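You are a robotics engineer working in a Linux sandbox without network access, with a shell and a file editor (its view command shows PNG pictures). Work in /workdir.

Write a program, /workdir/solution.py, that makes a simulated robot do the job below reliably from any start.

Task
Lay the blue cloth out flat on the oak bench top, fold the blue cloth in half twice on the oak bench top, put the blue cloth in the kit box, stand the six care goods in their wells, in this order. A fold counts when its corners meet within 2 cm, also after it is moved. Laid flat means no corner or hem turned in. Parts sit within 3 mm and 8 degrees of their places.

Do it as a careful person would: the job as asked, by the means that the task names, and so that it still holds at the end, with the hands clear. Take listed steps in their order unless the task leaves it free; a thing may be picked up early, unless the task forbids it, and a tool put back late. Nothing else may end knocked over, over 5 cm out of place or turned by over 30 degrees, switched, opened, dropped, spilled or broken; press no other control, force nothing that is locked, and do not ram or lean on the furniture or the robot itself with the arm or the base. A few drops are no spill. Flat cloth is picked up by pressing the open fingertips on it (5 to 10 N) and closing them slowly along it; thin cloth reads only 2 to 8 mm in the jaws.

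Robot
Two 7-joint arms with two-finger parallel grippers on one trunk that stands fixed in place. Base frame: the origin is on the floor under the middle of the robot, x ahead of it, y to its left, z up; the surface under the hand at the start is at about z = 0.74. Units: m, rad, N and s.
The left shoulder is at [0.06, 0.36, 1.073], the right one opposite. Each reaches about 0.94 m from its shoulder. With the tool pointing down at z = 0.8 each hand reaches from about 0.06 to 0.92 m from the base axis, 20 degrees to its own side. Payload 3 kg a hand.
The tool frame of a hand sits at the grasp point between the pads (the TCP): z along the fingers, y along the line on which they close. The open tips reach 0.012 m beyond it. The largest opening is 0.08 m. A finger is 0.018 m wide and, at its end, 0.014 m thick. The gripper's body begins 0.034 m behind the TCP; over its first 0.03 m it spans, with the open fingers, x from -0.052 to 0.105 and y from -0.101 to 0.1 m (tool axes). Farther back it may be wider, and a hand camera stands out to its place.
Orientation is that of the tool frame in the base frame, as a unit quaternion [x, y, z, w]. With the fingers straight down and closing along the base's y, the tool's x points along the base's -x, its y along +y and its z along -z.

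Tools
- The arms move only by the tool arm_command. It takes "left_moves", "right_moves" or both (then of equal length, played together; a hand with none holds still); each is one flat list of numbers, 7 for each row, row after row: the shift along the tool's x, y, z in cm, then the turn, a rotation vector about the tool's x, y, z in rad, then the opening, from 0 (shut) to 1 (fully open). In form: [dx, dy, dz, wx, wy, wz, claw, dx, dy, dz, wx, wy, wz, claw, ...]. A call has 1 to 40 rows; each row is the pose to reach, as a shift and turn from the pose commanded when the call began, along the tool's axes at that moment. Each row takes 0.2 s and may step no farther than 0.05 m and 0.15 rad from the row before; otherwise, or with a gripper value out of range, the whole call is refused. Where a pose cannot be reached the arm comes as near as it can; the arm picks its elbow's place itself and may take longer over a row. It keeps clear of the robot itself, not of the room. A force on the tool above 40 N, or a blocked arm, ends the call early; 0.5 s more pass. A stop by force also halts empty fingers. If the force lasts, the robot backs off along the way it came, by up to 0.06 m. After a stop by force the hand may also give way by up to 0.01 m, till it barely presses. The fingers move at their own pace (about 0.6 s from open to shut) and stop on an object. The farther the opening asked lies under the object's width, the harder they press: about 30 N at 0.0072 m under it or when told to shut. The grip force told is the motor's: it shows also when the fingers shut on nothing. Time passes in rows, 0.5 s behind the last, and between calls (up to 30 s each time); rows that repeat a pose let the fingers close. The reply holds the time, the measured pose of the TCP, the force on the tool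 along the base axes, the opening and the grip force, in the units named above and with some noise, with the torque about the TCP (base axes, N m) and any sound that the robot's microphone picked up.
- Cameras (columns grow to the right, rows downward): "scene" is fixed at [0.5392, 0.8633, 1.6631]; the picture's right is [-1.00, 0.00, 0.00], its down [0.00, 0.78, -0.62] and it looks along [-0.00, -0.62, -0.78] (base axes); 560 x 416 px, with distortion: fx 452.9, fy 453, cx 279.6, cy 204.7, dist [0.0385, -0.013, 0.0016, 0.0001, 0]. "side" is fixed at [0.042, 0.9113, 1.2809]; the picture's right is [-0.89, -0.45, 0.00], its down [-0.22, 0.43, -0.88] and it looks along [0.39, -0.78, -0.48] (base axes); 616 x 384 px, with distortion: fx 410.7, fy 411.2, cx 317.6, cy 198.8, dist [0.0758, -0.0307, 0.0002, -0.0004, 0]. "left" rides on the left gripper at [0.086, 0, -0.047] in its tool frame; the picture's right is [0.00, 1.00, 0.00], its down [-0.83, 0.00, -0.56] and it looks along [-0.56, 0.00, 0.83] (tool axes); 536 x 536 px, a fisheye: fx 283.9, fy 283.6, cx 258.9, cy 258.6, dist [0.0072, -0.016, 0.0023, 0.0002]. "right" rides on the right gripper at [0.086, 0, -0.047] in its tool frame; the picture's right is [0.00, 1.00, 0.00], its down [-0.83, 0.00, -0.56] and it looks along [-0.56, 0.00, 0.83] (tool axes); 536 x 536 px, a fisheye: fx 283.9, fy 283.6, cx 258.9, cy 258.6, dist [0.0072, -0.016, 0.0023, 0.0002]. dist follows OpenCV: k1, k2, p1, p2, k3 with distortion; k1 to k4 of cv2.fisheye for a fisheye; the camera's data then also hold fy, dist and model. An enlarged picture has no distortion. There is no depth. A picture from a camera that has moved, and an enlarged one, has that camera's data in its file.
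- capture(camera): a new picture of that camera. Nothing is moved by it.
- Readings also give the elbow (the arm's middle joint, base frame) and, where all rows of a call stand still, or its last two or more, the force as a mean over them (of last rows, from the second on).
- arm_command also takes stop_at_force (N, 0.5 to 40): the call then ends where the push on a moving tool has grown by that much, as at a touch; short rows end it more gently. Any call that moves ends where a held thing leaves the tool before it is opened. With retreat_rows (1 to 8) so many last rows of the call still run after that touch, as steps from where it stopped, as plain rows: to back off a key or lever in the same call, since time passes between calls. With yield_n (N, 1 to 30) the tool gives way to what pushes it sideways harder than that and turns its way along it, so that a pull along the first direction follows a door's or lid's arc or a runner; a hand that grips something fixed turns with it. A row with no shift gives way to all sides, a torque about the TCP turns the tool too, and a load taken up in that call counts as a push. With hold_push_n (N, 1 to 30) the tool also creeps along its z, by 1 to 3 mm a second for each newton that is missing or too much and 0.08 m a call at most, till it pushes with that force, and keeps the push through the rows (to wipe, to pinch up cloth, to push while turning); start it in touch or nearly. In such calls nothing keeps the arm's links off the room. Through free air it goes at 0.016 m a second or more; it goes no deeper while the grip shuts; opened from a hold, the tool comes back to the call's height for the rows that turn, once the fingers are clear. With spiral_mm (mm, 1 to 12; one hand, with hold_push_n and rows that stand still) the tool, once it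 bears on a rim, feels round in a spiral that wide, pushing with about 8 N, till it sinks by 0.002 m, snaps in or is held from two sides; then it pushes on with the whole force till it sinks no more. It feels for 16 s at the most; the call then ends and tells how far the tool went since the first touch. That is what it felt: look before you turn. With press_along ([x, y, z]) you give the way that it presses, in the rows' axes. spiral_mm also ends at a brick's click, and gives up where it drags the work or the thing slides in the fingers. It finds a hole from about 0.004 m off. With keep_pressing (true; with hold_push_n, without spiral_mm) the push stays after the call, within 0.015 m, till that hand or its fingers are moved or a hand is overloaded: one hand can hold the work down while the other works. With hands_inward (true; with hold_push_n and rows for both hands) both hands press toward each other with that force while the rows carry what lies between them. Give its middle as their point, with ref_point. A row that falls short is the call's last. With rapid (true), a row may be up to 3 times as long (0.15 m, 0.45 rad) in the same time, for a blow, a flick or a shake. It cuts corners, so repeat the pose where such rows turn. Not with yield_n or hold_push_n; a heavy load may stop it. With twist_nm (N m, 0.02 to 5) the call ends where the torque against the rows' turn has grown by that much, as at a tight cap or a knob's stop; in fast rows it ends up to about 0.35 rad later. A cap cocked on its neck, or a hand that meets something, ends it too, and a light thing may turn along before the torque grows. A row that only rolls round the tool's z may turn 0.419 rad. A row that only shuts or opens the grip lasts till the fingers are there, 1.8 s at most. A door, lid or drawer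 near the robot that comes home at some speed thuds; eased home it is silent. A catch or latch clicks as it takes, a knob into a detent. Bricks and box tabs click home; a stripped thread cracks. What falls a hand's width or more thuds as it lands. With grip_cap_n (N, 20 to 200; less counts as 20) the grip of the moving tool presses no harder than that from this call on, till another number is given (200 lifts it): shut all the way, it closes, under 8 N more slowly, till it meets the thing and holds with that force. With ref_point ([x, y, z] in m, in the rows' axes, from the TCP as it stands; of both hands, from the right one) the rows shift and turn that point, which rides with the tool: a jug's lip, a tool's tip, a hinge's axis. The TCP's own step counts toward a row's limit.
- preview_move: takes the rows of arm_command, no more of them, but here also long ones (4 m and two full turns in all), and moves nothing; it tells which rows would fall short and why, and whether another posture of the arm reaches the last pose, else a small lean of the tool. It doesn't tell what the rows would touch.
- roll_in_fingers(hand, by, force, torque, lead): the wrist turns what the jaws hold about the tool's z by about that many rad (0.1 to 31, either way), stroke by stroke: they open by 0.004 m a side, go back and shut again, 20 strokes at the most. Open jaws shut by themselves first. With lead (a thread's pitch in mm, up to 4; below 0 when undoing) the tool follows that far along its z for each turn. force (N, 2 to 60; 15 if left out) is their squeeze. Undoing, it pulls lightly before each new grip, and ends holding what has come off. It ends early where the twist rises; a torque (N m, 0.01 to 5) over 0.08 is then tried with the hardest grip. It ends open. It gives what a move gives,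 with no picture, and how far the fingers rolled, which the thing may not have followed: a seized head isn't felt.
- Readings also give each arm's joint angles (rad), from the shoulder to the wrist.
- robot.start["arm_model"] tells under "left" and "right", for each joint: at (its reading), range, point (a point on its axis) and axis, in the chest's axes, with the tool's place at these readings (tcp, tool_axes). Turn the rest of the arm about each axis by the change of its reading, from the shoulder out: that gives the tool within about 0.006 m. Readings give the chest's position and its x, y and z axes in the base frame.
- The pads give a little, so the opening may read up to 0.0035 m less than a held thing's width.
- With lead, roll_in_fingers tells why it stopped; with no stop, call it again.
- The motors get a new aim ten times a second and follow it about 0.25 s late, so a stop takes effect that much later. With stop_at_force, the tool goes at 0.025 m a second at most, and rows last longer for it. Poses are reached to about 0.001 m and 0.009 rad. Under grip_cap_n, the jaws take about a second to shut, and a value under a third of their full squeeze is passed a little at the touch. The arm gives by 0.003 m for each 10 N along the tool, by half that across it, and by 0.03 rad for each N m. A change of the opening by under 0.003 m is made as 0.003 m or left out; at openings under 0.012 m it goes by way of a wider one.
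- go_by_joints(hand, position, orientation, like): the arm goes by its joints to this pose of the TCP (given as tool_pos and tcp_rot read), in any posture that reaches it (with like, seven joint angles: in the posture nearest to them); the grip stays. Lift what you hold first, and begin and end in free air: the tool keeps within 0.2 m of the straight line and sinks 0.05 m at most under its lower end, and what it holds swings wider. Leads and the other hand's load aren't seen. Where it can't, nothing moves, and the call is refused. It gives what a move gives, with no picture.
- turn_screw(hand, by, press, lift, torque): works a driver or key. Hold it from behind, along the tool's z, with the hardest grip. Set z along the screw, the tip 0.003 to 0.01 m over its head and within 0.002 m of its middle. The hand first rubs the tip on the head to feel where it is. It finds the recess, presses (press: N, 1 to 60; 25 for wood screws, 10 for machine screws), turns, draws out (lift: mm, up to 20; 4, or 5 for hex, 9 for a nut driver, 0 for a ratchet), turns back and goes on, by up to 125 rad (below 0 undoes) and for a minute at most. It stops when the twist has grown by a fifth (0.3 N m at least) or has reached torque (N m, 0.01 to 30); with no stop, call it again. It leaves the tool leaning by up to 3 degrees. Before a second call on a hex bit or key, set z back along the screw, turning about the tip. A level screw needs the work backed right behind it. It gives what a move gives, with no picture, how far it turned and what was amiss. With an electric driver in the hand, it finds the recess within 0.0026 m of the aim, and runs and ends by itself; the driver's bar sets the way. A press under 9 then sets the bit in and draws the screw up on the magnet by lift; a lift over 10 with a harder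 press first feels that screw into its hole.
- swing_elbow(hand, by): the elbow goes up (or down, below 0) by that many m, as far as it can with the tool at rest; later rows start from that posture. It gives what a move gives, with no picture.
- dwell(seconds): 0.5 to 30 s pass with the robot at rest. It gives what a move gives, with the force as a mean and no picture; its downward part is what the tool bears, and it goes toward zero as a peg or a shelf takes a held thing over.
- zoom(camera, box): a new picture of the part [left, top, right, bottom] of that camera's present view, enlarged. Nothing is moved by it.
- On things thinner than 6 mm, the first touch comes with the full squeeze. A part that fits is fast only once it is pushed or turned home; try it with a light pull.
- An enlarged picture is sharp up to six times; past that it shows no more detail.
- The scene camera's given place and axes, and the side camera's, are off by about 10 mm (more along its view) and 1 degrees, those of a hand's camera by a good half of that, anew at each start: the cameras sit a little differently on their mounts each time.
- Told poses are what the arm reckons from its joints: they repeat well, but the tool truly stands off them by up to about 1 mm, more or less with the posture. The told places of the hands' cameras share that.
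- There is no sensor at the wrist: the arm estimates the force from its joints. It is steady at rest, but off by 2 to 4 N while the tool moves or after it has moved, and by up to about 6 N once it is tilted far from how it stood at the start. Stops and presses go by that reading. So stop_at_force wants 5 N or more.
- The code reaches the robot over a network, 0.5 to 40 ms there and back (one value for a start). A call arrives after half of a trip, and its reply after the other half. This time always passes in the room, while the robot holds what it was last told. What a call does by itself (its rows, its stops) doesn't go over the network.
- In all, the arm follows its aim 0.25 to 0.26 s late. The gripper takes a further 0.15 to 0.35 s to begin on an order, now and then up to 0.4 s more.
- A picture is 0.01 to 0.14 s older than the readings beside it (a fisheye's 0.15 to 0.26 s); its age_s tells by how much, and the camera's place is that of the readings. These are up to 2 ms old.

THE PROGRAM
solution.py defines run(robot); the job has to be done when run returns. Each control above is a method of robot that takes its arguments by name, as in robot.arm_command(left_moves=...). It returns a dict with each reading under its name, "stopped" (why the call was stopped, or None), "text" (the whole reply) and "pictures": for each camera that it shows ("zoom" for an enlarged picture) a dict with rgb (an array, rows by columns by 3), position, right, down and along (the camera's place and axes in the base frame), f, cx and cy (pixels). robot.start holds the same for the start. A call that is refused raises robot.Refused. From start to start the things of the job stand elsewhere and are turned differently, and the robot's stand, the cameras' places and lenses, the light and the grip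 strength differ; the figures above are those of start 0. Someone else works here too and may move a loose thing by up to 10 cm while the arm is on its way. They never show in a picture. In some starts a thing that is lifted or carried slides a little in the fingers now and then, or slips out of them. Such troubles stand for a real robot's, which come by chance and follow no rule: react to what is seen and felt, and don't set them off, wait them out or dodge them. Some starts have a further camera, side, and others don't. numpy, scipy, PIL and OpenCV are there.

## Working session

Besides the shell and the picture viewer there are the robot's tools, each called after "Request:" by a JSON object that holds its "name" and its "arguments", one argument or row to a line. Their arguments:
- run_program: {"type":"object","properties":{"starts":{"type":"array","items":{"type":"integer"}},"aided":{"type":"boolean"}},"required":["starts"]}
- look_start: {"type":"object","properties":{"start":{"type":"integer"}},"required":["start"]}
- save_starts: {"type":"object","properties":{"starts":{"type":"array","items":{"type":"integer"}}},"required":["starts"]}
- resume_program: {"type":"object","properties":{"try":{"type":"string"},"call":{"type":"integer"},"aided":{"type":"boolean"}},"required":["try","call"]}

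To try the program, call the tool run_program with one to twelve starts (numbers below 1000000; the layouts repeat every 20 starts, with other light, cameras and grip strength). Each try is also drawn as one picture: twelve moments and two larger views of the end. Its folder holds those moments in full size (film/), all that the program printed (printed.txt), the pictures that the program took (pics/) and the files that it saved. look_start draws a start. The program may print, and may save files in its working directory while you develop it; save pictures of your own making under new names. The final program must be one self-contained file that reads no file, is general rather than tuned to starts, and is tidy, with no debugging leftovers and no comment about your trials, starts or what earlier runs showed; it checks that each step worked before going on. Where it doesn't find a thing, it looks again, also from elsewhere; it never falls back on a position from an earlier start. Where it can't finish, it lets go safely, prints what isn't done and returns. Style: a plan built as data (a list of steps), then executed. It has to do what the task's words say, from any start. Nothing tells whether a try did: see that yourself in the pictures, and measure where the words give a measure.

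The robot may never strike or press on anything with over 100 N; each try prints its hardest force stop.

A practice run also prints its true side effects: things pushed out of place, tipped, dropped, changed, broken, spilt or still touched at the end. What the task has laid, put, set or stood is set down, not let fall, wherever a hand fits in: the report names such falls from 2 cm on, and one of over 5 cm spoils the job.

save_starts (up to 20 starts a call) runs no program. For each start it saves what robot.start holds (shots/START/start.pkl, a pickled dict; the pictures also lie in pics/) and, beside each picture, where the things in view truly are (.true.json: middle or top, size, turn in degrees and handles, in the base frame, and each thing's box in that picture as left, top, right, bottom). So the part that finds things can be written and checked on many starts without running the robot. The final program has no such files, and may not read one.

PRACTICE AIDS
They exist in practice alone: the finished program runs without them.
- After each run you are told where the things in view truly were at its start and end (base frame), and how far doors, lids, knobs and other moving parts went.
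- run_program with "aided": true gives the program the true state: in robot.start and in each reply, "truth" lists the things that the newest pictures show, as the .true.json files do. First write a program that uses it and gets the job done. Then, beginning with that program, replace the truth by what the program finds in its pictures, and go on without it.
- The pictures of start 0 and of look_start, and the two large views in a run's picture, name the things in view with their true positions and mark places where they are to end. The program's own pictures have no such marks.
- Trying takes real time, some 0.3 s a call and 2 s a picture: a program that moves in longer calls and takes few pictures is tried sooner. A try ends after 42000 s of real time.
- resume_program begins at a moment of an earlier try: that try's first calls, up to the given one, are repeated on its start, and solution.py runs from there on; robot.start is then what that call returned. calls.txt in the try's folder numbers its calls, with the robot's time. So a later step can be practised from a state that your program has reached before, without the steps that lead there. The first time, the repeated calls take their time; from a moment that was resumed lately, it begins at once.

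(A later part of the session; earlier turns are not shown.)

```bash
cd /workdir; cat dev/look.py; cat t75.py; ls runs/123_start160 | head -50; cat off.py
```

```text
def closeup(F,tag):
    a,room=F.arms,F.room; s=F.cloth.shape; out=-F.closed_corner(); xy=max(s.frame,key=lambda c:c@out)-.012*out
    for k,(d,h) in enumerate(V.get('views',((.10,.2),(.0,.2)))):
        v=room.look_down(xy+d*out,room.box_heading()%(2*np.pi)-np.pi/2,h,.45 if d else .2); P=np.array([[*xy,.752]]); uv=v.pixels(P)[0]; r=max(.05/norm(P[0]-v.origin)*v.focal[0],45)
        t=TAG[0]; TAG[0]=f'z{tag}{k}'; a.call('zoom',camera='right',box=[int(np.clip(q,0,535)) for q in (uv[0]-r,uv[1]-r,uv[0]+r,uv[1]+r)]); TAG[0]=t
        log('CLOSE',tag,k,_N[1],np.round(xy,4).tolist(),np.round(out,4).tolist())
def box_stroke(F,level,press):
    a,C=F.arms,F.cloth; out=-F.closed_corner(); start=C.shape.centre+.02*out
    for n in np.arange(.08,.03,-.004):
        if o:=C.pinch_poses('right',Spot(start,heading(out),0.,n*out),SWINGS[:3]): break
    else: raise Trouble('no stroke')
    p=o[0][1]; log('BOXSTROKE',n,level,press); a.reach(p._replace(z=CLEAR_Z)); C.come_down({'right':p},level)
    a.move({'right':[over_bench(shifted(p,n*out),level)]},step=.008)
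    if press:
        C.settle({'right':a.pose('right')},(level-.001,level-.002)); C.rub({'right':STILL},0.,6,6); log('PRESSED',a.pose('right').z-TIP); C.ease_off(['right'],.0035)
    else: C.rise(['right'])
_stow=Folder.stow
def stow(F):
    try: _stow(F); err=None
    except Trouble as e:
        err=e
        if 'stayed' not in str(e): raise
    closeup(F,'a')
    for tag,(level,press) in zip('bcd',V.get('strokes',())):
        box_stroke(F,level,press); report('bx'+tag,F.cloth.see(F.room.bay)); closeup(F,tag)
    if err: raise err
Folder.stow=stow
from off import *
# t75.py cols px run/start.. : zoom pictures with true corners marked
cols=int(sys.argv[1]); N=int(sys.argv[2]); ims=[]
for a in sys.argv[3:]:
    r,_,pat=a.partition(':'); run=f'runs/{r.replace("/","_start")}'
    for f in sorted(glob.glob(run+f'/snap*_z{pat}*.pkl')):
        d=load(f); p=d['pic']
        if 'dist' in p and p.get('model')=='fisheye': continue
        im=np.float32(p['rgb']); h,w=im.shape[:2]; im=cv2.GaussianBlur(im,(0,0),1.); m=S.warmth(im)<-.2
        med=np.median(im[m],0) if m.any() else im.mean((0,1)); im=np.clip((im-med)*2+[90,130,190],0,255).astype(np.uint8)
        im=cv2.resize(im,(N,N*h//w),interpolation=cv2.INTER_AREA)
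        told=np.array([p[k] for k in('right','down','along')]).T
        for c in d['cloth']['own_corners']:
            q=(np.array(c)-p['position'])@told; uv=(q[:2]/q[2]*p['f']+[p['cx'],p['cy']])*N/w
            cv2.circle(im,(int(uv[0]),int(uv[1])),2,(255,0,0),-1); cv2.putText(im,f'{(c[2]-.74)*1000:.0f}',(int(uv[0])+3,int(uv[1])),0,.35,(255,255,255),1)
        cv2.putText(im,f.split('/')[-1][4:-4],(4,14),0,.45,(0,0,0),1); ims.append(im); print(f,w,h,p['f'])
grid(ims,cols)
calls.txt
film
film.png
log.txt
pics
printed.txt
snap001_see_look-the-bench_left.pkl
snap002_see_look-the-bench_right.pkl
snap003_see_look-the-bench_left.pkl
snap004_see_look-the-bench_right.pkl
snap005_see_look-the-bench_left.pkl
snap006_see_look-the-bench_right.pkl
snap007_see_look-the-bench_left.pkl
snap008_see_look-the-bench_right.pkl
snap009_see_look-the-bench_right.pkl
snap010_see_look-the-bench_right.pkl
snap011_see_look-the-bench_right.pkl
snap012_see_look-the-bench_right.pkl
snap013_see_get-yellow-way_right.pkl
snap014_see_get-yellow-way_right.pkl
snap015_see_get-yellow-way_right.pkl
snap016_see_get-yellow-way_right.pkl
snap017_see_get-teal-way_right.pkl
snap018_see_get-teal-way_right.pkl
snap019_see_get-teal-way_right.pkl
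snap020_see_get-teal-way_right.pkl
snap021_see_lay-cloth-flat_left.pkl
snap022_see_lay-cloth-flat_left.pkl
snap023_see_lay-cloth-flat_left.pkl
snap024_see_lay-cloth-flat_left.pkl
snap025_see_lay-cloth-flat_left.pkl
snap026_see_lay-cloth-flat_left.pkl
snap027_see_lay-cloth-flat_left.pkl
snap028_see_lay-cloth-flat_left.pkl
snap029_see_lay-cloth-flat_left.pkl
snap030_see_lay-cloth-flat_left.pkl
snap031_see_lay-cloth-flat_left.pkl
snap032_see_lay-cloth-flat_left.pkl
snap033_see_lay-cloth-flat_left.pkl
snap034_see_lay-cloth-flat_left.pkl
snap035_see_lay-cloth-flat_left.pkl
snap036_see_lay-cloth-flat_left.pkl
snap037_see_lay-cloth-flat_left.pkl
snap038_see_lay-cloth-flat_left.pkl
snap039_see_lay-cloth-flat_left.pkl
snap040_see_lay-cloth-flat_left.pkl
snap041_see_lay-cloth-flat_left.pkl
snap042_see_lay-cloth-flat_left.pkl
snap043_see_lay-cloth-flat_left.pkl
snap044_see_fold-cloth-half_left.pkl
import pickle,glob,sys,numpy as np,cv2,types
from PIL import Image
np.set_printoptions(precision=2,suppress=True,linewidth=200)
S=types.ModuleType('S'); exec(compile(''.join(open(f).read() for f in sorted(glob.glob('src/*.py'))),'src','exec'),S.__dict__)
def load(f): return pickle.load(open(f,'rb'))
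def snaps(run,pat): return [load(f) for f in sorted(glob.glob(f'{run}/snap*{pat}*.pkl'))]
def runs(n): return sorted(glob.glob(f'runs/{n:03d}_start*'),key=lambda r:int(r.split('start')[1]))
def true(sid): 
    return {t['name']:t for t in __import__('json').load(open(glob.glob(f'shots/{sid%20}/pics/*scene.true.json')[0]))['things']}
def grid(ims,cols,out='v/s.png'):
    h=max(i.shape[0] for i in ims);w=max(i.shape[1] for i in ims); W=np.zeros((-(-len(ims)//cols)*h,cols*w,3),np.uint8)
    for k,i in enumerate(ims):
        i=np.clip(i,0,255).astype(np.uint8)
        if i.ndim==2: i=np.dstack([i]*3)
        W[k//cols*h:k//cols*h+i.shape[0],k%cols*w:k%cols*w+i.shape[1]]=i
    Image.fromarray(W).save(out)
```

```bash
cd /workdir; cat src/d_shape.py; sed -n 1,140p src/a_core.py
```

```text
# ---------------------------------------------------------------- the cloth's outline

CLOTH_SIDE = 0.285
BLUNT = 0.0095                  # a corner that falls this short is turned in
STEP = 0.002                    # between the points of an outline

# inward: heading of the bisector; squareness: near 1 for a right angle with straight legs
Vertex = namedtuple("Vertex", "index xy inward angle squareness")
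# xy: where two hems would meet; short: how far before that the cloth ends
Tip = namedtuple("Tip", "xy outward short")


class Shape:
    """The outline of the cloth from above, counter-clockwise."""

    def __init__(self, outline):
        ring = np.vstack([outline, outline[:1]])
        run = np.r_[0, np.cumsum(norm(np.diff(ring, axis=0)))]
        points = np.array([np.interp(np.arange(0, run[-1], STEP), run, column) for column in ring.T]).T
        area = cross(points, np.roll(points, -1, 0)).sum() / 2
        self.points, self.area = points[::int(np.sign(area))], abs(area)
        self.share = self.area / CLOTH_SIDE ** 2
        moments = cv2.moments(np.float32(self.points))
        self.middle = np.array([moments["m10"], moments["m01"]]) / moments["m00"]
        self.frame = frame = cv2.boxPoints(cv2.minAreaRect(np.float32(self.points * 1000))) / 1000
        self.centre = frame.mean(0)
        self.sides = sorted((frame[1] - frame[0], frame[2] - frame[1]), key=norm)
        self.missing = norm(frame[:, None] - self.points).min(1).max()      # of the worst corner of the frame
        self.vertices = self.find_vertices()
        self.corners = [max(self.vertices, key=lambda v: v.xy @ (corner - self.centre), default=None) for corner in frame]

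    def stretch(self, first, last):
        return self.points[np.arange(first, last + 1) % len(self.points)]

    def find_vertices(self, leg=14):
        ahead, behind = (np.roll(self.points, k, 0) - self.points for k in (-leg, leg))
        angle = np.arctan2(cross(ahead, behind), (ahead * behind).sum(1)) % (2 * np.pi)
        sharpest = np.min([np.roll(angle, k) for k in range(-leg, leg + 1)], axis=0)
        vertices = []
        for i in np.flatnonzero((angle == sharpest) & (angle < 2.4)):
            legs = [self.stretch(i + 2, i + 25), self.stretch(i - 25, i - 2)[::-1]]
            opening = (heading(legs[1][-1] - legs[1][0]) - heading(legs[0][-1] - legs[0][0])) % (2 * np.pi)
            squareness = np.exp(-((opening - np.pi / 2) / 0.35) ** 2 - (max(map(bulge, legs)) / 0.005) ** 2)
            vertices.append(Vertex(i, self.points[i], heading(ahead[i]) + angle[i] / 2, angle[i], squareness))
        return vertices

    def bulge_between(self, a, b):
        """How far the outline strays from the straight line between two vertices, on the nearer way round."""
        i, j = sorted((a.index, b.index))
        return min(bulge(self.stretch(i, j)), bulge(self.stretch(j, i + len(self.points))))

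    def spans(self, apart):
        """The lengths between corners that are so many apart: 1 for the hems, 2 for the diagonals."""
        places = np.array([corner.xy for corner in self.corners])
        return norm(places - np.roll(places, -apart, 0))

    def lies_open(self):
        """Whether it all but fills a rectangle of about its own size."""
        short, long = norm(np.array(self.sides))
        return (self.share > 0.68 and self.area > 0.86 * short * long and long < CLOTH_SIDE + 0.035
                and len(self.vertices) >= 2 and self.missing < 0.06)

    def is_nearly_square(self):
        return self.lies_open() and self.share > 0.86 and self.spans(1).min() > 0.17

    def tip_at(self, corner):
        """Extends the two hems near a corner of the frame until they meet."""
        outward = unit(heading(corner - self.centre))
        away = norm(self.points - corner)
        near = self.points[np.abs(away - max(0.075, 0.04 + 1.45 * away.min())) < 0.03]
        hems = [near[side * cross(near - corner, outward) > 0] for side in (1, -1)]
        (p, u), (q, v) = ((hem.mean(0), np.linalg.svd(hem - hem.mean(0))[2][0]) for hem in hems)
        meet = p + u * cross(q - p, v) / cross(u, v)
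        return Tip(meet, outward, float(((meet - self.points) @ outward).min()))

    def tips(self):
        return [self.tip_at(corner) for corner in self.frame]

    def flaps(self):
        """The tips at which a cloth that lies open is turned in."""
        return [tip for tip in self.tips() if tip.short > BLUNT] if self.lies_open() else []

    def worst_corner(self):
        """The place of the corner whose hems and diagonal are shortest."""
        return self.corners[np.argmin(self.spans(1) + self.spans(2) + self.spans(3))].xy

    def middle_lines(self):
        """The middle of the four corners, and the two lines that join the middles of opposite hems."""
        places = np.array([corner.xy for corner in self.corners])
        middles = (places + np.roll(places, -1, 0)) / 2
        return places.mean(0), middles[:2] - middles[2:]

    def is_flat(self, slack):
        """Whether all four tips show, and no hem or diagonal is short by more than this."""
        return (self.is_nearly_square() and self.share > 0.93 and max(tip.short for tip in self.tips()) < BLUNT
                and max(corner.angle for corner in self.corners) < 2.0 and self.spans(1).min() > CLOTH_SIDE - slack
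                and self.spans(2).min() > np.sqrt(2) * (CLOTH_SIDE - slack))

    def is_oblong(self, short, long, within, rounded):
        """Whether it fills a rectangle of about this size, out to corners that are rounded by no more than that."""
        size = norm(np.array(self.sides))
        return bool(len(self.vertices) >= 4 and np.abs(size - [short, long]).max() < within
                    and self.missing < rounded and self.area > (size[0] - rounded) * (size[1] - rounded))

    def places_near(self, xy):
        """Places spread over the cloth, well inside its outline, the nearest to this one first."""
        outline = np.float32(self.points)
        grid = product(*(np.arange(column.min(), column.max(), 0.02) for column in self.points.T))
        inside = [np.array(place) for place in grid if cv2.pointPolygonTest(outline, place, True) > 0.012]
        return sorted(inside, key=lambda place: norm(place - xy))


def bulge(points):
    chord = points[-1] - points[0]
    return np.abs(cross(points - points[0], chord)).max() / max(norm(chord), 1e-6)


def leg_towards(vertex, other):
    """The heading of that leg of a vertex which points more towards the other vertex."""
    return vertex.inward + vertex.angle / 2 * np.sign(wrap(heading(other.xy - vertex.xy) - vertex.inward))


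def pair_merit(shape, a, b):
    """How likely two vertices are the ends of one hem."""
    length = norm(a.xy - b.xy)
    hem = np.exp(-(shape.bulge_between(a, b) / 0.025) ** 2 - ((length - CLOTH_SIDE + 0.005) / 0.03) ** 2)
    pointed = sum(min(2.4 - vertex.angle, 0.8) for vertex in (a, b))
    in_line = sum(np.exp(-(wrap(leg_towards(v, w) - heading(w.xy - v.xy)) / 0.35) ** 2) for v, w in ((a, b), (b, a)))
    return a.squareness + b.squareness + 2 * hem + 0.5 * pointed + 0.4 * in_line + 2 * (1 - abs(length / CLOTH_SIDE - 1))
"""Spread a cloth, fold it twice, put it in the kit box and stand six care goods in their wells."""
from collections import Counter, namedtuple
from contextlib import suppress
from functools import partial
from itertools import chain, permutations, product

import cv2
import numpy as np
from scipy.optimize import least_squares, minimize
from scipy.spatial.transform import Rotation

HANDS = ("left", "right")
SHOULDER = {"left": np.array([0.06, 0.36, 1.073]), "right": np.array([0.06, -0.36, 1.073])}
SIDE = {"left": 1, "right": -1}
UPPER_ARM, FOREARM = 0.3266, 0.3928
ELBOW_KINKS = (0.2554, 0.2116)  # how far these two stand off the arm's line when the joints read 0
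BENCH_Z = 0.74
TIP = 0.012                     # the fingertips reach this far beyond the TCP
FULL_GAP = 0.08
CLEAR_Z = 0.90                  # a TCP this high passes over everything on the bench
CAMERA_ON_TOOL = np.array([0.086, 0.0, -0.047])

# yaw: the way the hand's camera faces; lean: the way the fingers point (rad); gap: jaw opening
Pose = namedtuple("Pose", "x y z yaw lean_x lean_y gap", defaults=(0.0, 0.0, 0.0, FULL_GAP))


class Trouble(Exception):
    """A motion or a step did not come out as planned."""


MISHAPS = (Trouble, ValueError, LookupError, ArithmeticError, np.linalg.LinAlgError, cv2.error)    # or a picture made no sense


# ---------------------------------------------------------------- geometry

def unit(angle):
    return np.array([np.cos(angle), np.sin(angle)])


def heading(v):
    return float(np.arctan2(v[1], v[0]))


def norm(v):
    return np.linalg.norm(v, axis=-1)


def cross(a, b):
    return a[..., 0] * b[..., 1] - a[..., 1] * b[..., 0]


def wrap(angle, centre=0.0, period=2 * np.pi):
    return (angle - centre + period / 2) % period - period / 2 + centre


def turned(v, angle):
    return np.asarray(v) @ np.array([unit(angle), unit(angle + np.pi / 2)])


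def at_height(xy, z):
    xy = np.asarray(xy, float)
    return np.concatenate([xy, np.broadcast_to(z, xy.shape[:-1])[..., None]], -1)


def xy_of(pose):
    return np.array(pose[:2])


def shifted(pose, by, dz=0.0):
    return pose._replace(x=pose.x + by[0], y=pose.y + by[1], z=pose.z + dz)


def leant(pose, by):
    return pose._replace(lean_x=pose.lean_x + by[0], lean_y=pose.lean_y + by[1])


def rotation_of(pose):
    return (Rotation.from_rotvec([pose.lean_y, -pose.lean_x, 0])
            * Rotation.from_euler("z", pose.yaw) * Rotation.from_quat([0, 1, 0, 0]))


def middle_yaw(hand, xy):
    """The yaw at which the last joint is in the middle of its range."""
    return heading(np.asarray(xy) - SHOULDER[hand][:2]) - SIDE[hand] * np.pi / 4


def wrist_of(hand, pose):
    """From the shoulder to the wrist, with the elbow up."""
    along = rotation_of(pose).apply([0, 0, 1])
    flange = np.array(pose[:3]) - 0.21 * along - SHOULDER[hand]
    outward = at_height(unit(heading(flange)), 0.0)
    outward -= along * (outward @ along)
    return flange - 0.088 * outward / norm(outward)


def posture(hand, pose):
    """The joint angles for a pose, with the elbow over the line from the shoulder to the hand; rough if it leans aside."""
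    def angle(a, b, opposite):
        return np.arccos(np.clip((a * a + b * b - opposite ** 2) / (2 * a * b), -1, 1))

    wrist, outward = wrist_of(hand, pose), heading(xy_of(pose) - SHOULDER[hand][:2])
    shoulder = np.arctan2(wrist[:2] @ unit(outward), wrist[2]) - angle(UPPER_ARM, norm(wrist), FOREARM) - ELBOW_KINKS[0]
    elbow = np.pi - angle(UPPER_ARM, FOREARM, norm(wrist)) + sum(ELBOW_KINKS)
    return [-SIDE[hand] * outward, shoulder, 0, elbow, 0, np.pi - shoulder - elbow - unit(outward) @ pose[4:6],
            SIDE[hand] * (pose.yaw - outward)]


def in_reach(hand, pose):
    return (0.222 < norm(wrist_of(hand, pose)) < 0.70 and abs(pose.yaw - middle_yaw(hand, pose[:2])) < 2.65
            and posture(hand, pose)[5] > -0.55)


def within_reach(hand, pose):
    """The pose, leant towards or away from the shoulder as little as it takes to reach it without a flip of the wrist."""
    outward = unit(heading(xy_of(pose) - SHOULDER[hand][:2]))
    options = (leant(pose, lean * outward) for lean in sorted(np.arange(-0.7, 0.9, 0.05), key=abs))
    return next((option for option in options
                 if 0.235 < norm(wrist_of(hand, option)) < 0.69 and posture(hand, option)[5] > -0.05), pose)


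def wrist_strain(hand, pose):
    """How nearly the hand is in line with the forearm, where the arm moves jerkily."""
    return max(0.25 - posture(hand, pose)[5], 0.0)


def eased(hand, pose):
    """The pose, leant a little about the line on which the fingers close if that relieves the wrist."""
    outward = unit(heading(xy_of(pose) - SHOULDER[hand][:2]))
    return leant(pose, -min(wrist_strain(hand, pose), 0.2) * (outward @ unit(pose.yaw)) * unit(pose.yaw))


def arm_balls(hand, pose):
    """Balls that cover a hand and its forearm, as rows of x, y, z and radius."""
    on_tool = np.array([(0, y, -0.065, 0.04) for y in np.linspace(-0.07, 0.07, 5)]
                       + [(x, 0, -0.055, 0.027) for x in (-0.028, 0.05, 0.085)]
                       + [(0, 0, z, 0.055) for z in (-0.13, -0.17, -0.21, -0.25)])
    wrist = wrist_of(hand, pose)
    sag = np.sqrt(max(0.365 ** 2 - norm(wrist / 2) ** 2, 0.0))
    forearm = SHOULDER[hand] + np.linspace(wrist, 0.45 * wrist + [0, 0, sag], 8)
    return np.vstack([np.c_[rotation_of(pose).apply(on_tool[:, :3]) + pose[:3], on_tool[:, 3]],
```

```bash
cd /workdir; python3 t75.py 5 380 123/160:a0 123/161:a0 123/162:a0 123/163:a0 123/164:a0 123/165:a0 123/166:a0 123/167:a0 123/168:a0 123/171:a0 123/174:a0 123/177:a0 | tail -20; for r in 197 198; do cat runs/124_start$r/printed.txt | tail -12; done
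```

```text
runs/123_start160/snap080_za0_right.pkl 536 536 944.1
runs/123_start162/snap046_za0_right.pkl 536 536 947.2
runs/123_start162/snap093_za0_right.pkl 536 536 933.5
runs/123_start163/snap039_za0_right.pkl 536 536 910.3
runs/123_start163/snap080_za0_right.pkl 536 536 906.0
runs/123_start164/snap079_za0_right.pkl 536 536 988.8
runs/123_start165/snap053_za0_right.pkl 536 536 951.0
runs/123_start168/snap040_za0_right.pkl 536 536 959.6
runs/123_start168/snap085_za0_right.pkl 536 536 975.6
runs/123_start168/snap119_za0_right.pkl 536 536 953.3
runs/123_start171/snap035_za0_right.pkl 536 536 861.4
runs/123_start171/snap080_za0_right.pkl 536 536 871.0
runs/123_start174/snap036_za0_right.pkl 536 536 929.8
runs/123_start177/snap038_za0_right.pkl 536 536 859.4
runs/123_start177/snap086_za0_right.pkl 536 536 882.2
while spreading the cloth: the cloth is not in the fingers
could not put the cloth in the kit box: the cloth has not stayed folded
the job is done
could not stand the pink polish jar in its well: stopped on the way: stopped in row 6 (right hand): the held thing left the tool; the commanded pose is now the measured one
could not stand the teal wash bottle in its well: the teal wash bottle is not in the fingers
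the job is done
```

View /workdir/v/s.png

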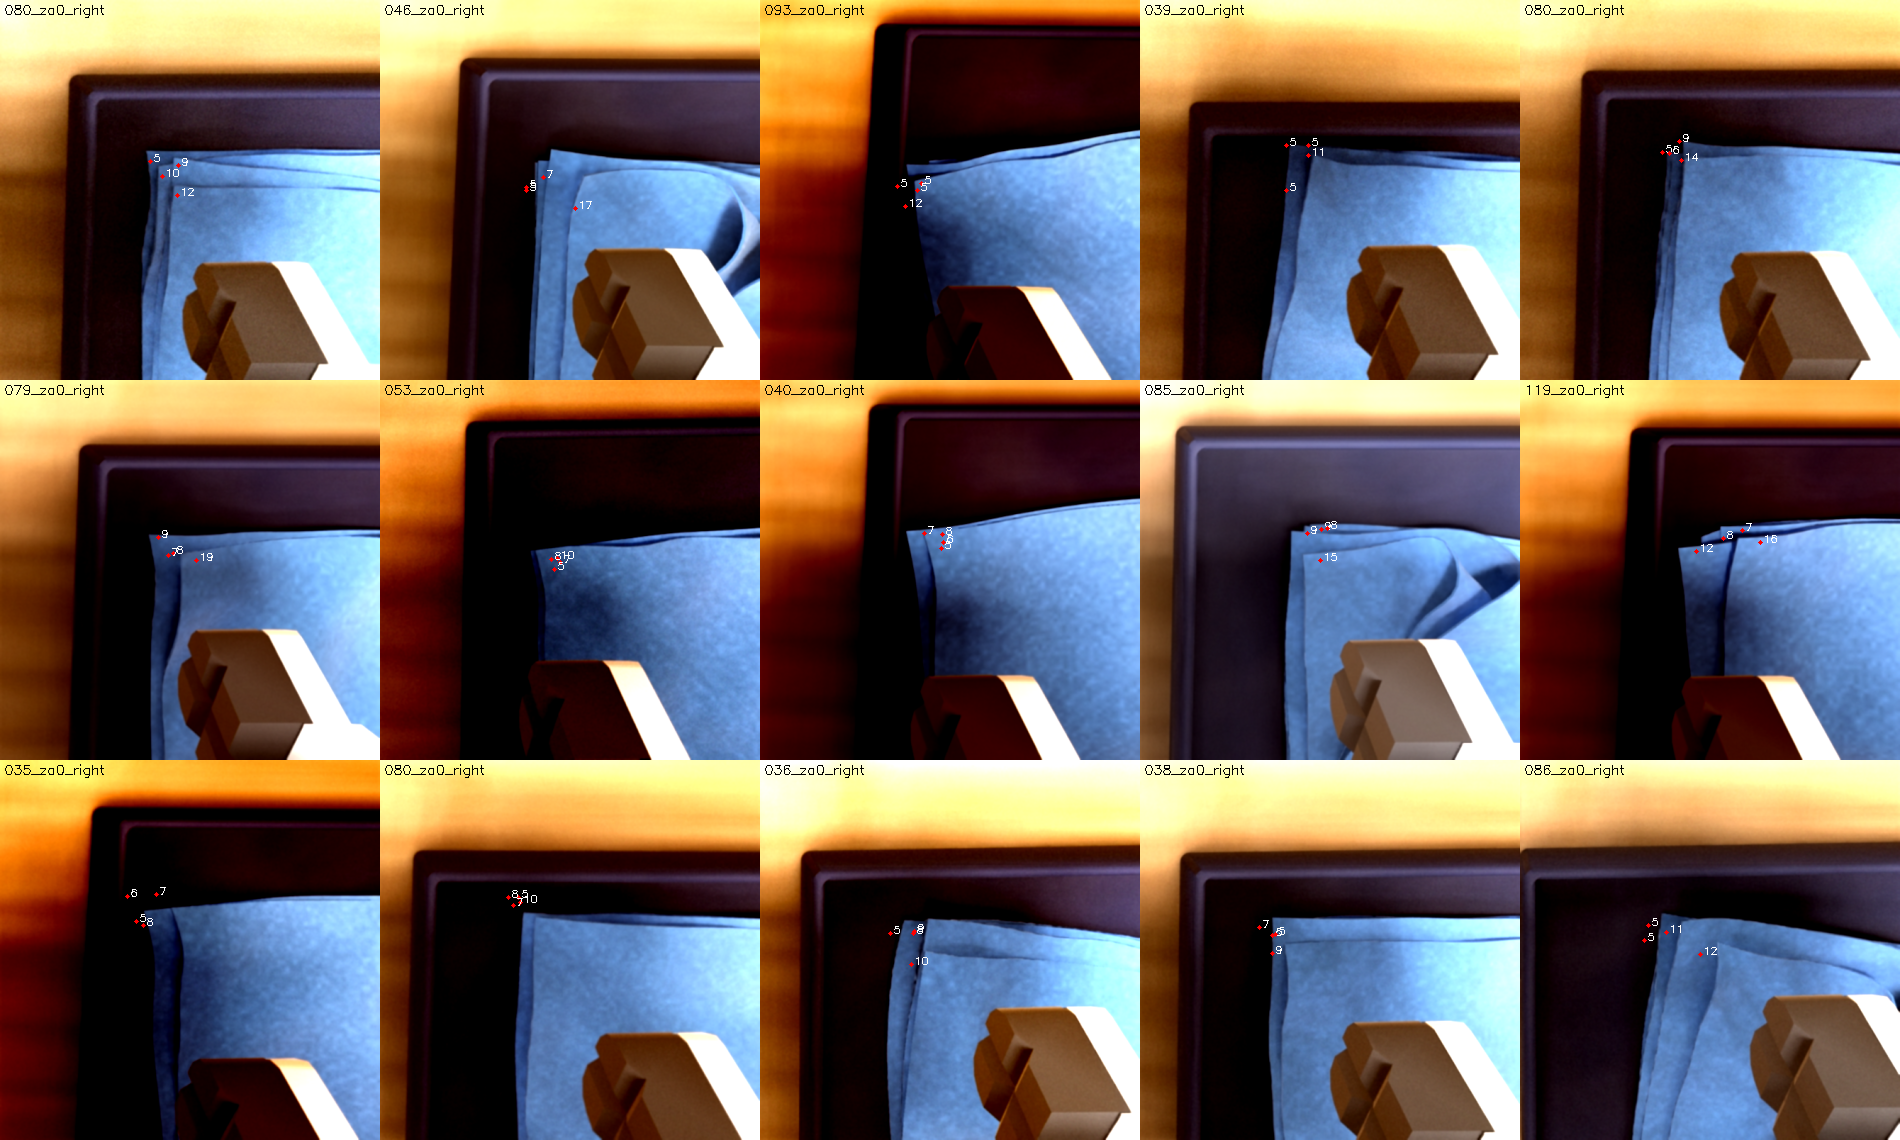

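```bash
cd /workdir; cat t78.py; ls runs/124_start197/pics | tail -6; ls runs/124_start198/pics | tail -6; sed -n 140,430p src/a_core.py
```

```text
from off import *
import json,re,os
# t78.py run/start near left cols px first last : plan views of an unaided try
d='runs/'+sys.argv[1].replace('/','_start'); near,left=map(float,sys.argv[2:4]); cols,N,a,b=map(int,sys.argv[4:8])
T={int(l.split()[0]):float(l.split()[1]) for l in open(d+'/calls.txt') if l[0].isdigit()}
F=sorted((f for f in glob.glob(d+'/pics/*.png') if re.search('left|right',f)),key=lambda f:int(os.path.basename(f).split('_')[0])); ims=[]
room=S.Room(None); room.edges=np.array([near,near+.7,left-1.2,left]); room.bay=np.array([near+.263,left-.78]); room.wells={0:room.bay+[0,-.145]}
for f in F:
    n=int(os.path.basename(f).split('_')[0])
    if not a<=n<=b: continue
    p=json.load(open(f[:-3]+'json')); p['rgb']=np.array(Image.open(f).convert('RGB')); v=S.View(p); s=S.Cloth(None,room).outline_in(v)
    if not s: continue
    c=s.middle; h=.21; g=2*h/N; im=np.ascontiguousarray(np.clip(v.plan(c-h,c+h,.742,g)[:N,:N],0,255).astype(np.uint8)[::-1,::-1])
    cv2.putText(im,f'{n} {T.get(n,0):.0f}s {s.share:.2f}',(2,11),0,.36,(0,0,0),1); cv2.putText(im,f'{c[0]:.2f} {c[1]:.2f}',(2,N-4),0,.36,(0,0,0),1); ims.append(im)
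grid(ims,cols)
538_right.json
538_right.png
540_right.json
540_right.png
542_right.json
542_right.png
577_right.json
577_right.png
579_right.json
579_right.png
581_right.json
581_right.png
    return np.vstack([np.c_[rotation_of(pose).apply(on_tool[:, :3]) + pose[:3], on_tool[:, 3]],
                      at_height(forearm, 0.098)])


def room_between(a, b):
    """The least room between two sets of balls."""
    return (norm(a[:, None, :3] - b[:, :3]) - a[:, 3:] - b[:, 3]).min()


def pitched(xy, z, yaw, pitch, gap=FULL_GAP):
    """A pose whose fingers lean about the line on which they close; above 0 away from the camera."""
    return Pose(*xy, z, yaw, *(pitch * unit(yaw)), gap)


def pitch_of(pose):
    return float(unit(pose.yaw) @ pose[4:6])


def hand_points(pose):
    """Points over the underside of a hand: fingers, body and camera."""
    fingers = [(x, side * (pose.gap / 2 + t * thick), z) for x in (-0.009, 0.009) for side in (-1, 1)
               for t in (0, 0.5, 1) for z, thick in ((TIP, 0.014), (-0.008, 0.014), (-0.022, 0.026))]
    body = list(product(np.linspace(-0.033, 0.033, 5), np.linspace(-0.103, 0.103, 14), [-0.034]))
    stalks = list(product([-0.052, 0.066, 0.085, 0.105], [-0.025, 0, 0.025], [-0.034]))
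    wrist = [(*(0.06 * unit(a)), -0.12) for a in np.arange(8) * np.pi / 4]
    return rotation_of(pose).apply(fingers + body + stalks + wrist) + pose[:3]


def clearance(pose, posts, walls):
    """The least room between a hand and the walls or upright posts (rows of x, y, radius, top)."""
    points = hand_points(pose)
    room = np.maximum(norm(points[:, None, :2] - posts[:, :2]) - posts[:, 2], points[:, 2:] - posts[:, 3])
    return min(room.min(initial=1.0), walls[0] - points[:, 0].max(), points[:, 1].min() - walls[1],
               points[:, 2].min(where=np.arange(len(points)) >= 36, initial=1.0) - BENCH_Z)


def camera_place(pose):
    return rotation_of(pose).apply(CAMERA_ON_TOOL) + pose[:3]


def camera_at(xy, yaw, height, pitch):
    """The pose that puts the hand's camera at this height over xy."""
    x, y, z = at_height(xy, BENCH_Z + height) - camera_place(pitched((0, 0), 0, yaw, pitch))
    return pitched((x, y), z, yaw, pitch)


def view_pose(hand, xy, yaw, height, lean=0.3):
    """The pose that puts the hand's camera at this height as nearly over xy as it gets, looking nearly straight down."""
    pose = camera_at(xy, yaw, height, -lean)
    outward = unit(heading(xy_of(pose) - SHOULDER[hand][:2]))
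    nearby = (shifted(pose, by * outward) for by in sorted(np.arange(-0.7, 0.3, 0.01), key=abs))
    return next((near for near in nearby if 0.25 < norm(wrist_of(hand, near)) < 0.67), pose)


# ---------------------------------------------------------------- cameras

OAK = np.array([190.0, 155.0, 110.0])


def balanced(rgb):
    """The picture, smoothed a little and scaled so that the bench top has its usual colour."""
    image = cv2.GaussianBlur(np.asarray(rgb, np.float32), (0, 0), 0.7)
    r, g, b = np.moveaxis(image, -1, 0)
    oak = (r > 50) & (r > g) & (g > 1.08 * b) & (r > 1.25 * b)
    gain = OAK / np.median(image[oak], axis=0) if oak.sum() > 500 else 1.0
    return (image * gain).astype(np.float32)


def warmth(colour):
    """About 0.26 on oak, near 0 on grey things, below 0 on blue ones."""
    return (colour[..., 0] - colour[..., 2]) / (colour[..., 0] + colour[..., 2] + 10)


def largest_blob(mask):
    _, labels, stats, _ = cv2.connectedComponentsWithStats(mask.astype(np.uint8))
    return labels == 1 + np.argmax(stats[1:, cv2.CC_STAT_AREA]) if len(stats) > 1 else labels > 0


def outlines(mask, low, grain):
    """The outer outlines of a plan's mask, as places, with their areas."""
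    found = cv2.findContours(mask.astype(np.uint8), cv2.RETR_EXTERNAL, cv2.CHAIN_APPROX_NONE)[0]
    return [(c[:, 0, ::-1] * grain + low, cv2.contourArea(c) * grain ** 2) for c in found]


class View:
    """A picture of a hand's fisheye camera, with the means to go between pixels and places."""

    def __init__(self, picture, mount=np.zeros(6)):
        self.picture = picture
        self.colour = balanced(picture["rgb"])
        self.hsv = cv2.cvtColor(self.colour, cv2.COLOR_RGB2HSV)
        self.focal = np.array([picture["f"], picture.get("fy", picture["f"])])
        self.centre = np.array([picture["cx"], picture["cy"]])
        self.lens = np.r_[picture["dist"][::-1], 1.0]
        self.remount(mount)

    def remount(self, mount):
        """Corrects the told camera place by a shift and a turn, both in the camera's axes."""
        told = np.array([self.picture[k] for k in ("right", "down", "along")], float).T
        self.origin = np.array(self.picture["position"], float) + told @ mount[:3]
        self.axes = told @ Rotation.from_rotvec(mount[3:]).as_matrix()

    def pixels(self, points):
        d = (np.asarray(points, float) - self.origin) @ self.axes
        r = np.maximum(norm(d[..., :2]), 1e-9)
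        angle = np.minimum(np.arctan2(r, d[..., 2]), 1.5)
        bent = angle * np.polyval(self.lens, angle ** 2)
        return self.centre + self.focal * d[..., :2] * (bent / r)[..., None]

    def rays(self, pixels):
        d = (np.asarray(pixels, float) - self.centre) / self.focal
        bent = np.maximum(norm(d), 1e-9)
        angle = bent
        for _ in range(5):
            angle = bent / np.polyval(self.lens, angle ** 2)
        return at_height(d * (np.sin(angle) / bent)[..., None], np.cos(angle)) @ self.axes.T

    def places(self, pixels, z):
        """Where the rays of these pixels meet the level plane at height z."""
        rays = self.rays(pixels)
        return self.origin[:2] + rays[..., :2] * (z - self.origin[2]) / np.minimum(rays[..., 2:], -1e-3)

    def sample(self, image, points):
        """The values of an image-sized array at a two-dimensional array of points."""
        uv = self.pixels(points).astype(np.float32)
        return cv2.remap(image, uv[..., 0], uv[..., 1], cv2.INTER_LINEAR)

    def plan(self, low, high, z, grain):
        """The level plane at height z seen from above: cell [i, j] lies at low + grain * (i, j)."""
        grid = np.meshgrid(*(np.arange(a, b, grain) for a, b in zip(low, high)), indexing="ij")
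        return self.sample(self.colour, at_height(np.stack(grid, -1), z))


# ---------------------------------------------------------------- arms

class Arms:
    """Moves the hands through poses given in the base frame and keeps the latest readings."""

    def __init__(self, robot):
        self.robot = robot
        self.readings = dict(robot.start)
        self.asked_gap = {h: FULL_GAP if self.gap(h) > FULL_GAP / 2 else 0.0 for h in HANDS}
        self.mount = {h: np.zeros(6) for h in HANDS}
        self.walls = (np.inf, -np.inf)          # x of the wall ahead, y of the wall on the right

    def call(self, control, **arguments):
        try:
            reply = getattr(self.robot, control)(**arguments)
        except self.robot.Refused as refusal:
            raise Trouble(f"{control} was refused: {refusal}")
        self.readings.update(reply)
        return reply

    def clock(self):
        return float(self.readings["clock"])

    def gap(self, hand):
        return float(self.readings[hand + "_opening"])

    def force(self, hand):
        return np.array(self.readings[hand + "_force"], float)

    def pose(self, hand):
        position = self.readings[hand + "_tool_pos"]
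        rotation = Rotation.from_quat(self.readings[hand + "_tcp_rot"])
        along = rotation.apply([0, 0, 1])
        lean = unit(heading(along)) * np.arctan2(norm(along[:2]), -along[2])
        upright = Rotation.from_rotvec([-lean[1], lean[0], 0]) * rotation
        yaw = wrap(heading(upright.apply([-1, 0, 0])), middle_yaw(hand, position[:2]))
        return Pose(*position, yaw, *lean, self.asked_gap[hand])

    def span(self):
        return norm(xy_of(self.pose("left")) - xy_of(self.pose("right")))

    def look(self, hand):
        return View(self.call("capture", camera=hand)["pictures"][hand], self.mount[hand])

    def rows(self, hand, poses):
        now = self.pose(hand)
        back = rotation_of(now).inv()
        return [round(float(v), 5) for p in poses
                for v in (*back.apply(np.subtract(p[:3], now[:3])) * 100,
                          *(back * rotation_of(p)).as_rotvec(), np.clip(p.gap / FULL_GAP, 0, 1))]

    def move(self, ways, step=0.045, lead=0, rest=0, **options):
        """Takes each hand through its list of poses, together. Returns why it stopped, or None."""
        last = {h: self.pose(h) for h in ways}
        paths = {h: [last[h]] * lead for h in ways}
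        for i in range(max(map(len, ways.values()))):
            goal = {h: way[min(i, len(way) - 1)] for h, way in ways.items()}
            change = {h: np.subtract(goal[h], last[h]) for h in ways}
            count = int(np.ceil(max(max(norm(c[:3]) / step, norm(c[3:6]) / 0.13) for c in change.values())))
            if count == 0 and (i == 0 or any(c[6] for c in change.values())):
                count = 1
            for h in ways:
                paths[h] += [Pose(*(last[h] + change[h] * (k + 1) / count))._replace(gap=goal[h].gap)
                             for k in range(count)]
            last = goal
        paths = {h: path + path[-1:] * rest for h, path in paths.items()}
        rows = 40 if all(np.ptp([p.yaw for p in path]) < 2.6 for path in paths.values()) else 20
        for i in range(0, max(map(len, paths.values())), rows):
            part = {h: path[i:i + rows] for h, path in paths.items()}
            reply = self.call("arm_command", **{h + "_moves": self.rows(h, part[h]) for h in ways}, **options)
            self.asked_gap.update({h: part[h][-1].gap for h in ways})
            if reply["stopped"]:
                return reply["stopped"]
        return None

    def go(self, ways, within=0.015, **options):
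        """Like move, but the hands have to arrive."""
        stopped = self.move(ways, **options)
        if stopped:
            raise Trouble(f"stopped on the way: {stopped}")
        for hand, way in ways.items():
            miss = np.subtract(self.pose(hand), way[-1])
            if norm(miss[:3]) > within or norm(miss[3:6]) > 10 * within:
                raise Trouble(f"the {hand} hand fell short")
            self.tuck_elbow(hand)

    def tuck_elbow(self, hand):
        """Swings the elbow back up if it has sunk to one side, where it could meet a wall."""
        elbow = np.subtract(self.readings[hand + "_elbow"], SHOULDER[hand])
        if abs(cross(unit(heading(wrist_of(hand, self.pose(hand)))), elbow)) > 0.12:
            self.call("swing_elbow", hand=hand, by=0.3)

    def route(self, hand, goal):
        """Up, off the walls, round the shoulder rather than past it, and down to the goal."""
        def inside(pose):
            return pose._replace(x=min(pose.x, self.walls[0] - 0.14), y=max(pose.y, self.walls[1] + 0.14))

        start, end = (p._replace(z=max(p.z, CLEAR_Z)) for p in (self.pose(hand), goal))
        half = Pose(*np.add(inside(start), inside(end)) / 2)._replace(gap=goal.gap)
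        out = [xy_of(p) - SHOULDER[hand][:2] for p in (half, start, end)]
        detour = max(0.0, min(0.36, (norm(out[1]) + norm(out[2])) / 2) - norm(out[0]))
        return [start, inside(start), shifted(half, unit(heading(out[0])) * detour), inside(end), end, goal]

    def travel(self, goals, **options):
        self.go({h: self.route(h, goal) for h, goal in goals.items()}, **options)

    def reach(self, goal, **options):
        """Takes the right hand there. Beside the wall it turns first, by its joints: turning on the way swings the elbow out."""
        start, inside = self.route("right", goal)[:2]
        turn = goal.yaw - middle_yaw("right", goal[:2]) - inside.yaw + middle_yaw("right", inside[:2])
        if self.has_strayed("right") or abs(turn) > 0.6 and self.walls[1] > SHOULDER["right"][1] - 0.3:
            inside = inside._replace(z=max(inside.z, CLEAR_Z + 0.04))
            self.go({"right": [start, inside]}, **options)
            self.by_joints("right", inside._replace(yaw=inside.yaw + turn))
        self.travel({"right": goal}, **options)

    def has_strayed(self, hand):
        """Whether the upper arm is wound round."""
        return abs(self.readings[hand + "_joint angles"][2]) > 0.45

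    def by_joints(self, hand, pose):
        with suppress(Trouble):
            self.call("go_by_joints", hand=hand, position=[float(v) for v in pose[:3]],
                      orientation=rotation_of(pose).as_quat().tolist(), like=[float(v) for v in posture(hand, pose)])

    def look_from(self, hand, poses):
        """A picture of this hand's camera, once the hands are at about these poses, high over the bench."""
        self.travel(poses, within=0.06, rest=1)
        view = self.look(hand)
        for moved in filter(self.has_strayed, poses):
            self.by_joints(moved, self.pose(moved))
        return view

    def park_left(self):
        if norm(np.subtract(self.pose("left"), parked("left"))[:4]) > 0.05:
            self.travel({"left": parked("left")}, within=0.06)

    def part_hands(self):
        """Moves the hands up, away from each other and away from their shoulders, as far as they will go."""
        across = unit(heading(xy_of(self.pose("left")) - xy_of(self.pose("right")))) + [0, 1]
        for hand in HANDS * 2:
            self.tuck_elbow(hand)
            pose = self.pose(hand)
            out = xy_of(pose) - SHOULDER[hand][:2]
            away = 0.02 * SIDE[hand] * across * (self.span() < 0.5) + np.clip(0.4 - norm(out), 0, 0.06) * unit(heading(out))
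            self.move({hand: [within_reach(hand, shifted(pose, away, 0.03 * (pose.z < 1.0)))]})

    def set_gap(self, hands, gap, **options):
        self.move({h: [self.pose(h)._replace(gap=gap)] for h in hands}, **options)


def parked(hand):
    return Pose(0.56, 0.56 if hand == "left" else -0.38, 1.02)
```

```bash
cd /workdir; cat src/e_room.py | sed -n 1,200p
```

```text
# ---------------------------------------------------------------- what is where

BAY_FROM_WELLS = 0.145          # from the middle of the wells to the middle of the cloth's compartment
BAY_SIDE = 0.182
BOX_TOP_Z = 0.766


class Room:
    """The bench, the box, the goods and the bystanders, as last seen."""

    def __init__(self, arms):
        self.arms = arms
        self.edges = None           # near x, far x, right y, left y
        self.wells = {}             # good -> place of its well
        self.bay = None             # middle of the cloth's compartment
        self.goods = {}             # good -> place
        self.seated = set()
        self.bystanders = np.zeros((0, 4))
        self.work = None            # middle of the square on which the cloth is worked

    def survey(self):
        """Looks over the bench with both hands, and calibrates their cameras on its edges."""
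        arms = self.arms
        views = {h: [arms.look(h)] for h in HANDS}
        for x, y, yaw, height in ((0.54, 0.30, 0.0, 0.42), (0.62, 0.24, np.pi / 2, 0.29), (0.53, 0.26, np.pi, 0.39)):
            arms.travel({h: view_pose(h, (x, y * SIDE[h]), -SIDE[h] * yaw, height) for h in HANDS}, rest=1)
            for h in HANDS:
                views[h].append(arms.look(h))
        arms.mount, self.edges = calibrate(views)
        arms.walls = (self.edges[1] + 0.005, self.edges[2] - 0.005)
        views = views["left"] + views["right"]
        self.measure_box(self.find_box(views[4:]))
        self.look_for_goods(views)
        self.bystanders = self.find_bystanders(views)
        left_of_box = self.bay[1] + BAY_SIDE / 2 + 0.055 + CLOTH_SIDE / 2
        well_out = np.clip(self.bystanders[:, 0].min(initial=1.0) - 0.25, 0.55, 0.58)
        self.work = np.array([max(self.edges[0] + 0.04 + CLOTH_SIDE / 2, well_out), max(left_of_box, 0.08)])

    def measure_left_edge(self, view):
        """Measures the bench's left edge anew, close to the camera that took this picture."""
        places = view.places(edge_pixels(view, self.edges * [-1, 1, -1, 1], 3), BENCH_Z)
        near = places[np.abs(places[:, 0] - view.origin[0]) < 0.2]
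        if len(near) < 10:
            raise Trouble("the bench's left edge is not in view")
        self.edges[3] = np.median(near[:, 1])

    def look_down(self, xy, yaw, height, lean=0.3):
        """A picture of the right hand's camera from over this place."""
        self.arms.reach(view_pose("right", xy, yaw, height, lean), within=0.06, rest=1)
        return self.arms.look("right")

    def find_box(self, views):
        """Roughly where the wells are, in these views or else in closer ones."""
        closer = (self.look_down((self.edges[0] + x, y), 0.0, 0.27) for y in (-0.4, -0.2, 0.0) for x in (0.2, 0.35))
        for view in chain(views, closer):
            wells = find_wells(view, self.edges[[0, 2]], self.edges[[1, 3]], 0.001)
            if len(wells) >= 4:
                return np.median(wells[:, :2], axis=0)
        raise Trouble("the wells are not in view")

    def measure_box(self, around):
        """Looks at the wells from several sides, which also refines the right camera's mount."""
        arms, views, sightings = self.arms, [], []
        arms.park_left()
        for yaw, back in ((np.pi, 0.0), (np.pi / 2, 0.0), (0.0, 0.0), (0.0, 0.07), (np.pi / 4, 0.02), (2.3, 0.04)):
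            arms.reach(pitched(around - back * unit(yaw), 0.91, yaw, 0), within=0.06, rest=1)
            view = arms.look("right")
            wells = find_wells(view, around - 0.22, around + 0.22)
            if len(wells) == len(GOODS):
                around = wells[:, :2].mean(0)
                views.append(view)
                sightings.append(wells)
            if len(views) == 4:
                break
        if len(views) < 3:
            raise Trouble("the six wells were not seen from several sides")
        arms.mount["right"], places = refine_mount(views, sightings, arms.mount["right"])
        self.wells = dict(zip(sorted(GOODS, key=lambda good: good.width), places))
        across = np.linalg.svd(places - places.mean(0))[2][1]
        bays = places.mean(0) + BAY_FROM_WELLS * np.array([across, -across])
        colours = sum(warmth(view.sample(view.colour, at_height(bays[None], BENCH_Z))[0]) for view in views)
        self.bay = bays[np.argmin(colours)]

    def find_bystanders(self, views, grain=0.005):
        """Posts round whatever hides the oak from every view, besides the cloth, the box and the goods."""
        low, high = self.edges[[0, 2]] + 0.02, self.edges[[1, 3]] - 0.02
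        plans = np.array([view.plan(low, high, BENCH_Z, grain) for view in views])
        oak = (warmth(plans) > 0.12) & (warmth(plans) < 0.42)
        blue = (warmth(plans) < -0.12) & (plans[..., 1] > plans[..., 0])
        disc = cv2.getStructuringElement(cv2.MORPH_ELLIPSE, (9, 9))
        cloth = cv2.dilate((~oak.any(0) & (blue.sum(0) > 1)).astype(np.uint8), disc)
        hidden = cv2.morphologyEx((~oak.any(0) & (cloth == 0)).astype(np.uint8), cv2.MORPH_OPEN, disc)
        known = np.array([self.bay, self.wells_middle(), *self.goods.values()])
        rims = [rim[::2] for rim, _ in outlines(hidden, low, grain) if norm(rim.mean(0) - known).min() > 0.08]
        return np.array([[*xy, 0.006, BENCH_Z + 0.10] for rim in rims for xy in rim]).reshape(-1, 4)

    def wells_middle(self):
        return np.mean(list(self.wells.values()), axis=0)

    def box_heading(self):
        return heading(self.wells_middle() - self.bay)

    def follow_box(self, view, least=1):
        """Moves the box, as remembered, onto the empty wells in this view. Returns how far, or None if too few show."""
        seen = find_wells(view, self.wells_middle() - 0.2, self.wells_middle() + 0.2)
        empty = [good for good in GOODS if good not in self.seated]
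        known = np.array([self.wells[good] for good in empty]).reshape(-1, 2)
        alike = np.abs(seen[:, 2:] - [good.width + WELL_PLAY for good in empty]) < 0.003
        options = []
        for (i, k), turn in product(np.argwhere(alike), np.arange(-0.6, 0.61, 0.02)):
            moved = turned(known - known[k], turn) + seen[i, :2]
            near = alike * np.maximum(0.005 - norm(seen[:, None, :2] - moved), 0)
            change = 0.01 * norm(moved - known).mean() + 0.005 * abs(turn)
            options.append((near.sum() - change, turn, np.argwhere(near > 0).tolist()))
        _, turn, pairs = max(options, default=(0, 0, []))
        if len(pairs) < least:
            return None
        now, before = (places[index, :2] for places, index in zip((seen, known), np.transpose(pairs)))

        def follow(xy):
            return turned(xy - before.mean(0), turn) + now.mean(0)

        self.bay = follow(self.bay)
        self.wells = {good: follow(xy) for good, xy in self.wells.items()}
        self.wells.update({empty[k]: seen[i, :2] for i, k in pairs})
        self.goods.update({good: self.wells[good] for good in self.seated})
        return norm(now - before).max()

    def look_at_box(self):
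        """Finds the box again while its wells are empty."""
        for yaw, height in ((np.pi / 2, 0.26), (0.0, 0.36), (np.pi, 0.36)):
            if self.follow_box(self.look_down(self.wells_middle(), yaw, height), least=4) is not None:
                return
        raise Trouble("the box is not to be seen")

    def look_for_goods(self, views, goods=GOODS):
        """Updates the places of the goods that these views show; returns those that they don't."""
        found = {good: find_good(views, good, self.edges) for good in goods}
        self.goods.update({good: xy for good, xy in found.items() if xy is not None})
        return [good for good, xy in found.items() if xy is None]

    def overview(self, good):
        """Looks for the loose goods from high up, and from elsewhere too, until this one has been seen."""
        near, (_, y) = self.edges[0], self.wells_middle()
        last = self.goods.get(good, self.bay)
        self.arms.park_left()
        for xy, yaw, height in (((max(near + 0.22, 0.5), y + 0.05), 0.0, 0.37), ((near + 0.25, y + 0.3), 0.0, 0.37),
                                (last - [0.08, 0], 0.0, 0.26), ((near + 0.15, y + 0.1), np.pi / 2, 0.37),
                                (last + [0, 0.08], np.pi / 2, 0.26), ((near + 0.3, y - 0.05), np.pi, 0.37)):
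            view = self.look_down(xy, yaw, height, 0.4)
            if good not in self.look_for_goods([view], [g for g in GOODS if g not in self.seated]):
                return
        raise Trouble(f"the {good.name} is not to be seen")

    def beyond_box(self, xy):
        """How far outside the box's rim that is; below 0 inside."""
        along, across = turned(xy - self.bay, -self.box_heading())
        return max(abs(across), -along, along - 0.11) - 0.097

    def by_box(self, xy):
        """Whether a fallen good there may rest on the box, or lean on it."""
        return self.beyond_box(xy) < 0.03

    def floors_at(self, xy):
        """The heights on which a good may stand about there."""
        in_bay = (xy - self.bay) @ unit(self.box_heading()) < BAY_SIDE / 2
        inside = [BENCH_Z + 0.005, BENCH_Z + 0.012] if in_bay else [WELL_FLOOR_Z, INSERT_Z]
        return [BENCH_Z] * int(self.beyond_box(xy) > -0.008) + inside * int(self.beyond_box(xy) < 0.003)

    def floor_under(self, good, point):
        """The height down to which the fingers may go at this point on the axis of a fallen good."""
        posts = self.posts(but=good)
        tops = posts[(norm(posts[:, :2] - point[:2]) < 0.015) & (posts[:, 3] < point[2] + 0.004), 3]
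        seen = point[2] - good.width / 2 + 0.002
        raised = self.by_box(point[:2]) and seen > tops.max(initial=BENCH_Z) + 0.005
        return seen if raised else tops.max(initial=BENCH_Z)

    def posts(self, but=None):
        """Everything that stands on the bench, as upright posts."""
        rows = [[*xy, good.width / 2, BENCH_Z + good.height + 0.004 * (good in self.seated)]
                for good, xy in self.goods.items() if good != but]
        for u, v in product(np.arange(-0.09, 0.201, 0.01), np.arange(-0.09, 0.091, 0.01)):
            rim = max(-u, abs(v), u - 0.11) > 0.085
            if rim or u > 0.085:
                rows.append([*(self.bay + turned((u, v), self.box_heading())), 0.006, BOX_TOP_Z if rim else INSERT_Z])
        return np.concatenate([rows, self.bystanders])

    def clearance(self, pose, but=None):
        posts = self.posts(but)
        return clearance(pose, posts[norm(posts[:, :2] - xy_of(pose)) < 0.16], self.arms.walls)

    def goods_clearance(self, pose):
        posts = self.posts()
        return clearance(pose, posts[posts[:, 3] > BOX_TOP_Z], self.arms.walls)

    def in_cloths_way(self, xy):
        """Whether a good there would stand on the work square, or between it and the box."""
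        return xy[1] > self.work[1] - 0.26 or (abs(xy[0] - self.bay[0]) < 0.12 and xy[1] > self.bay[1] - 0.09)
```

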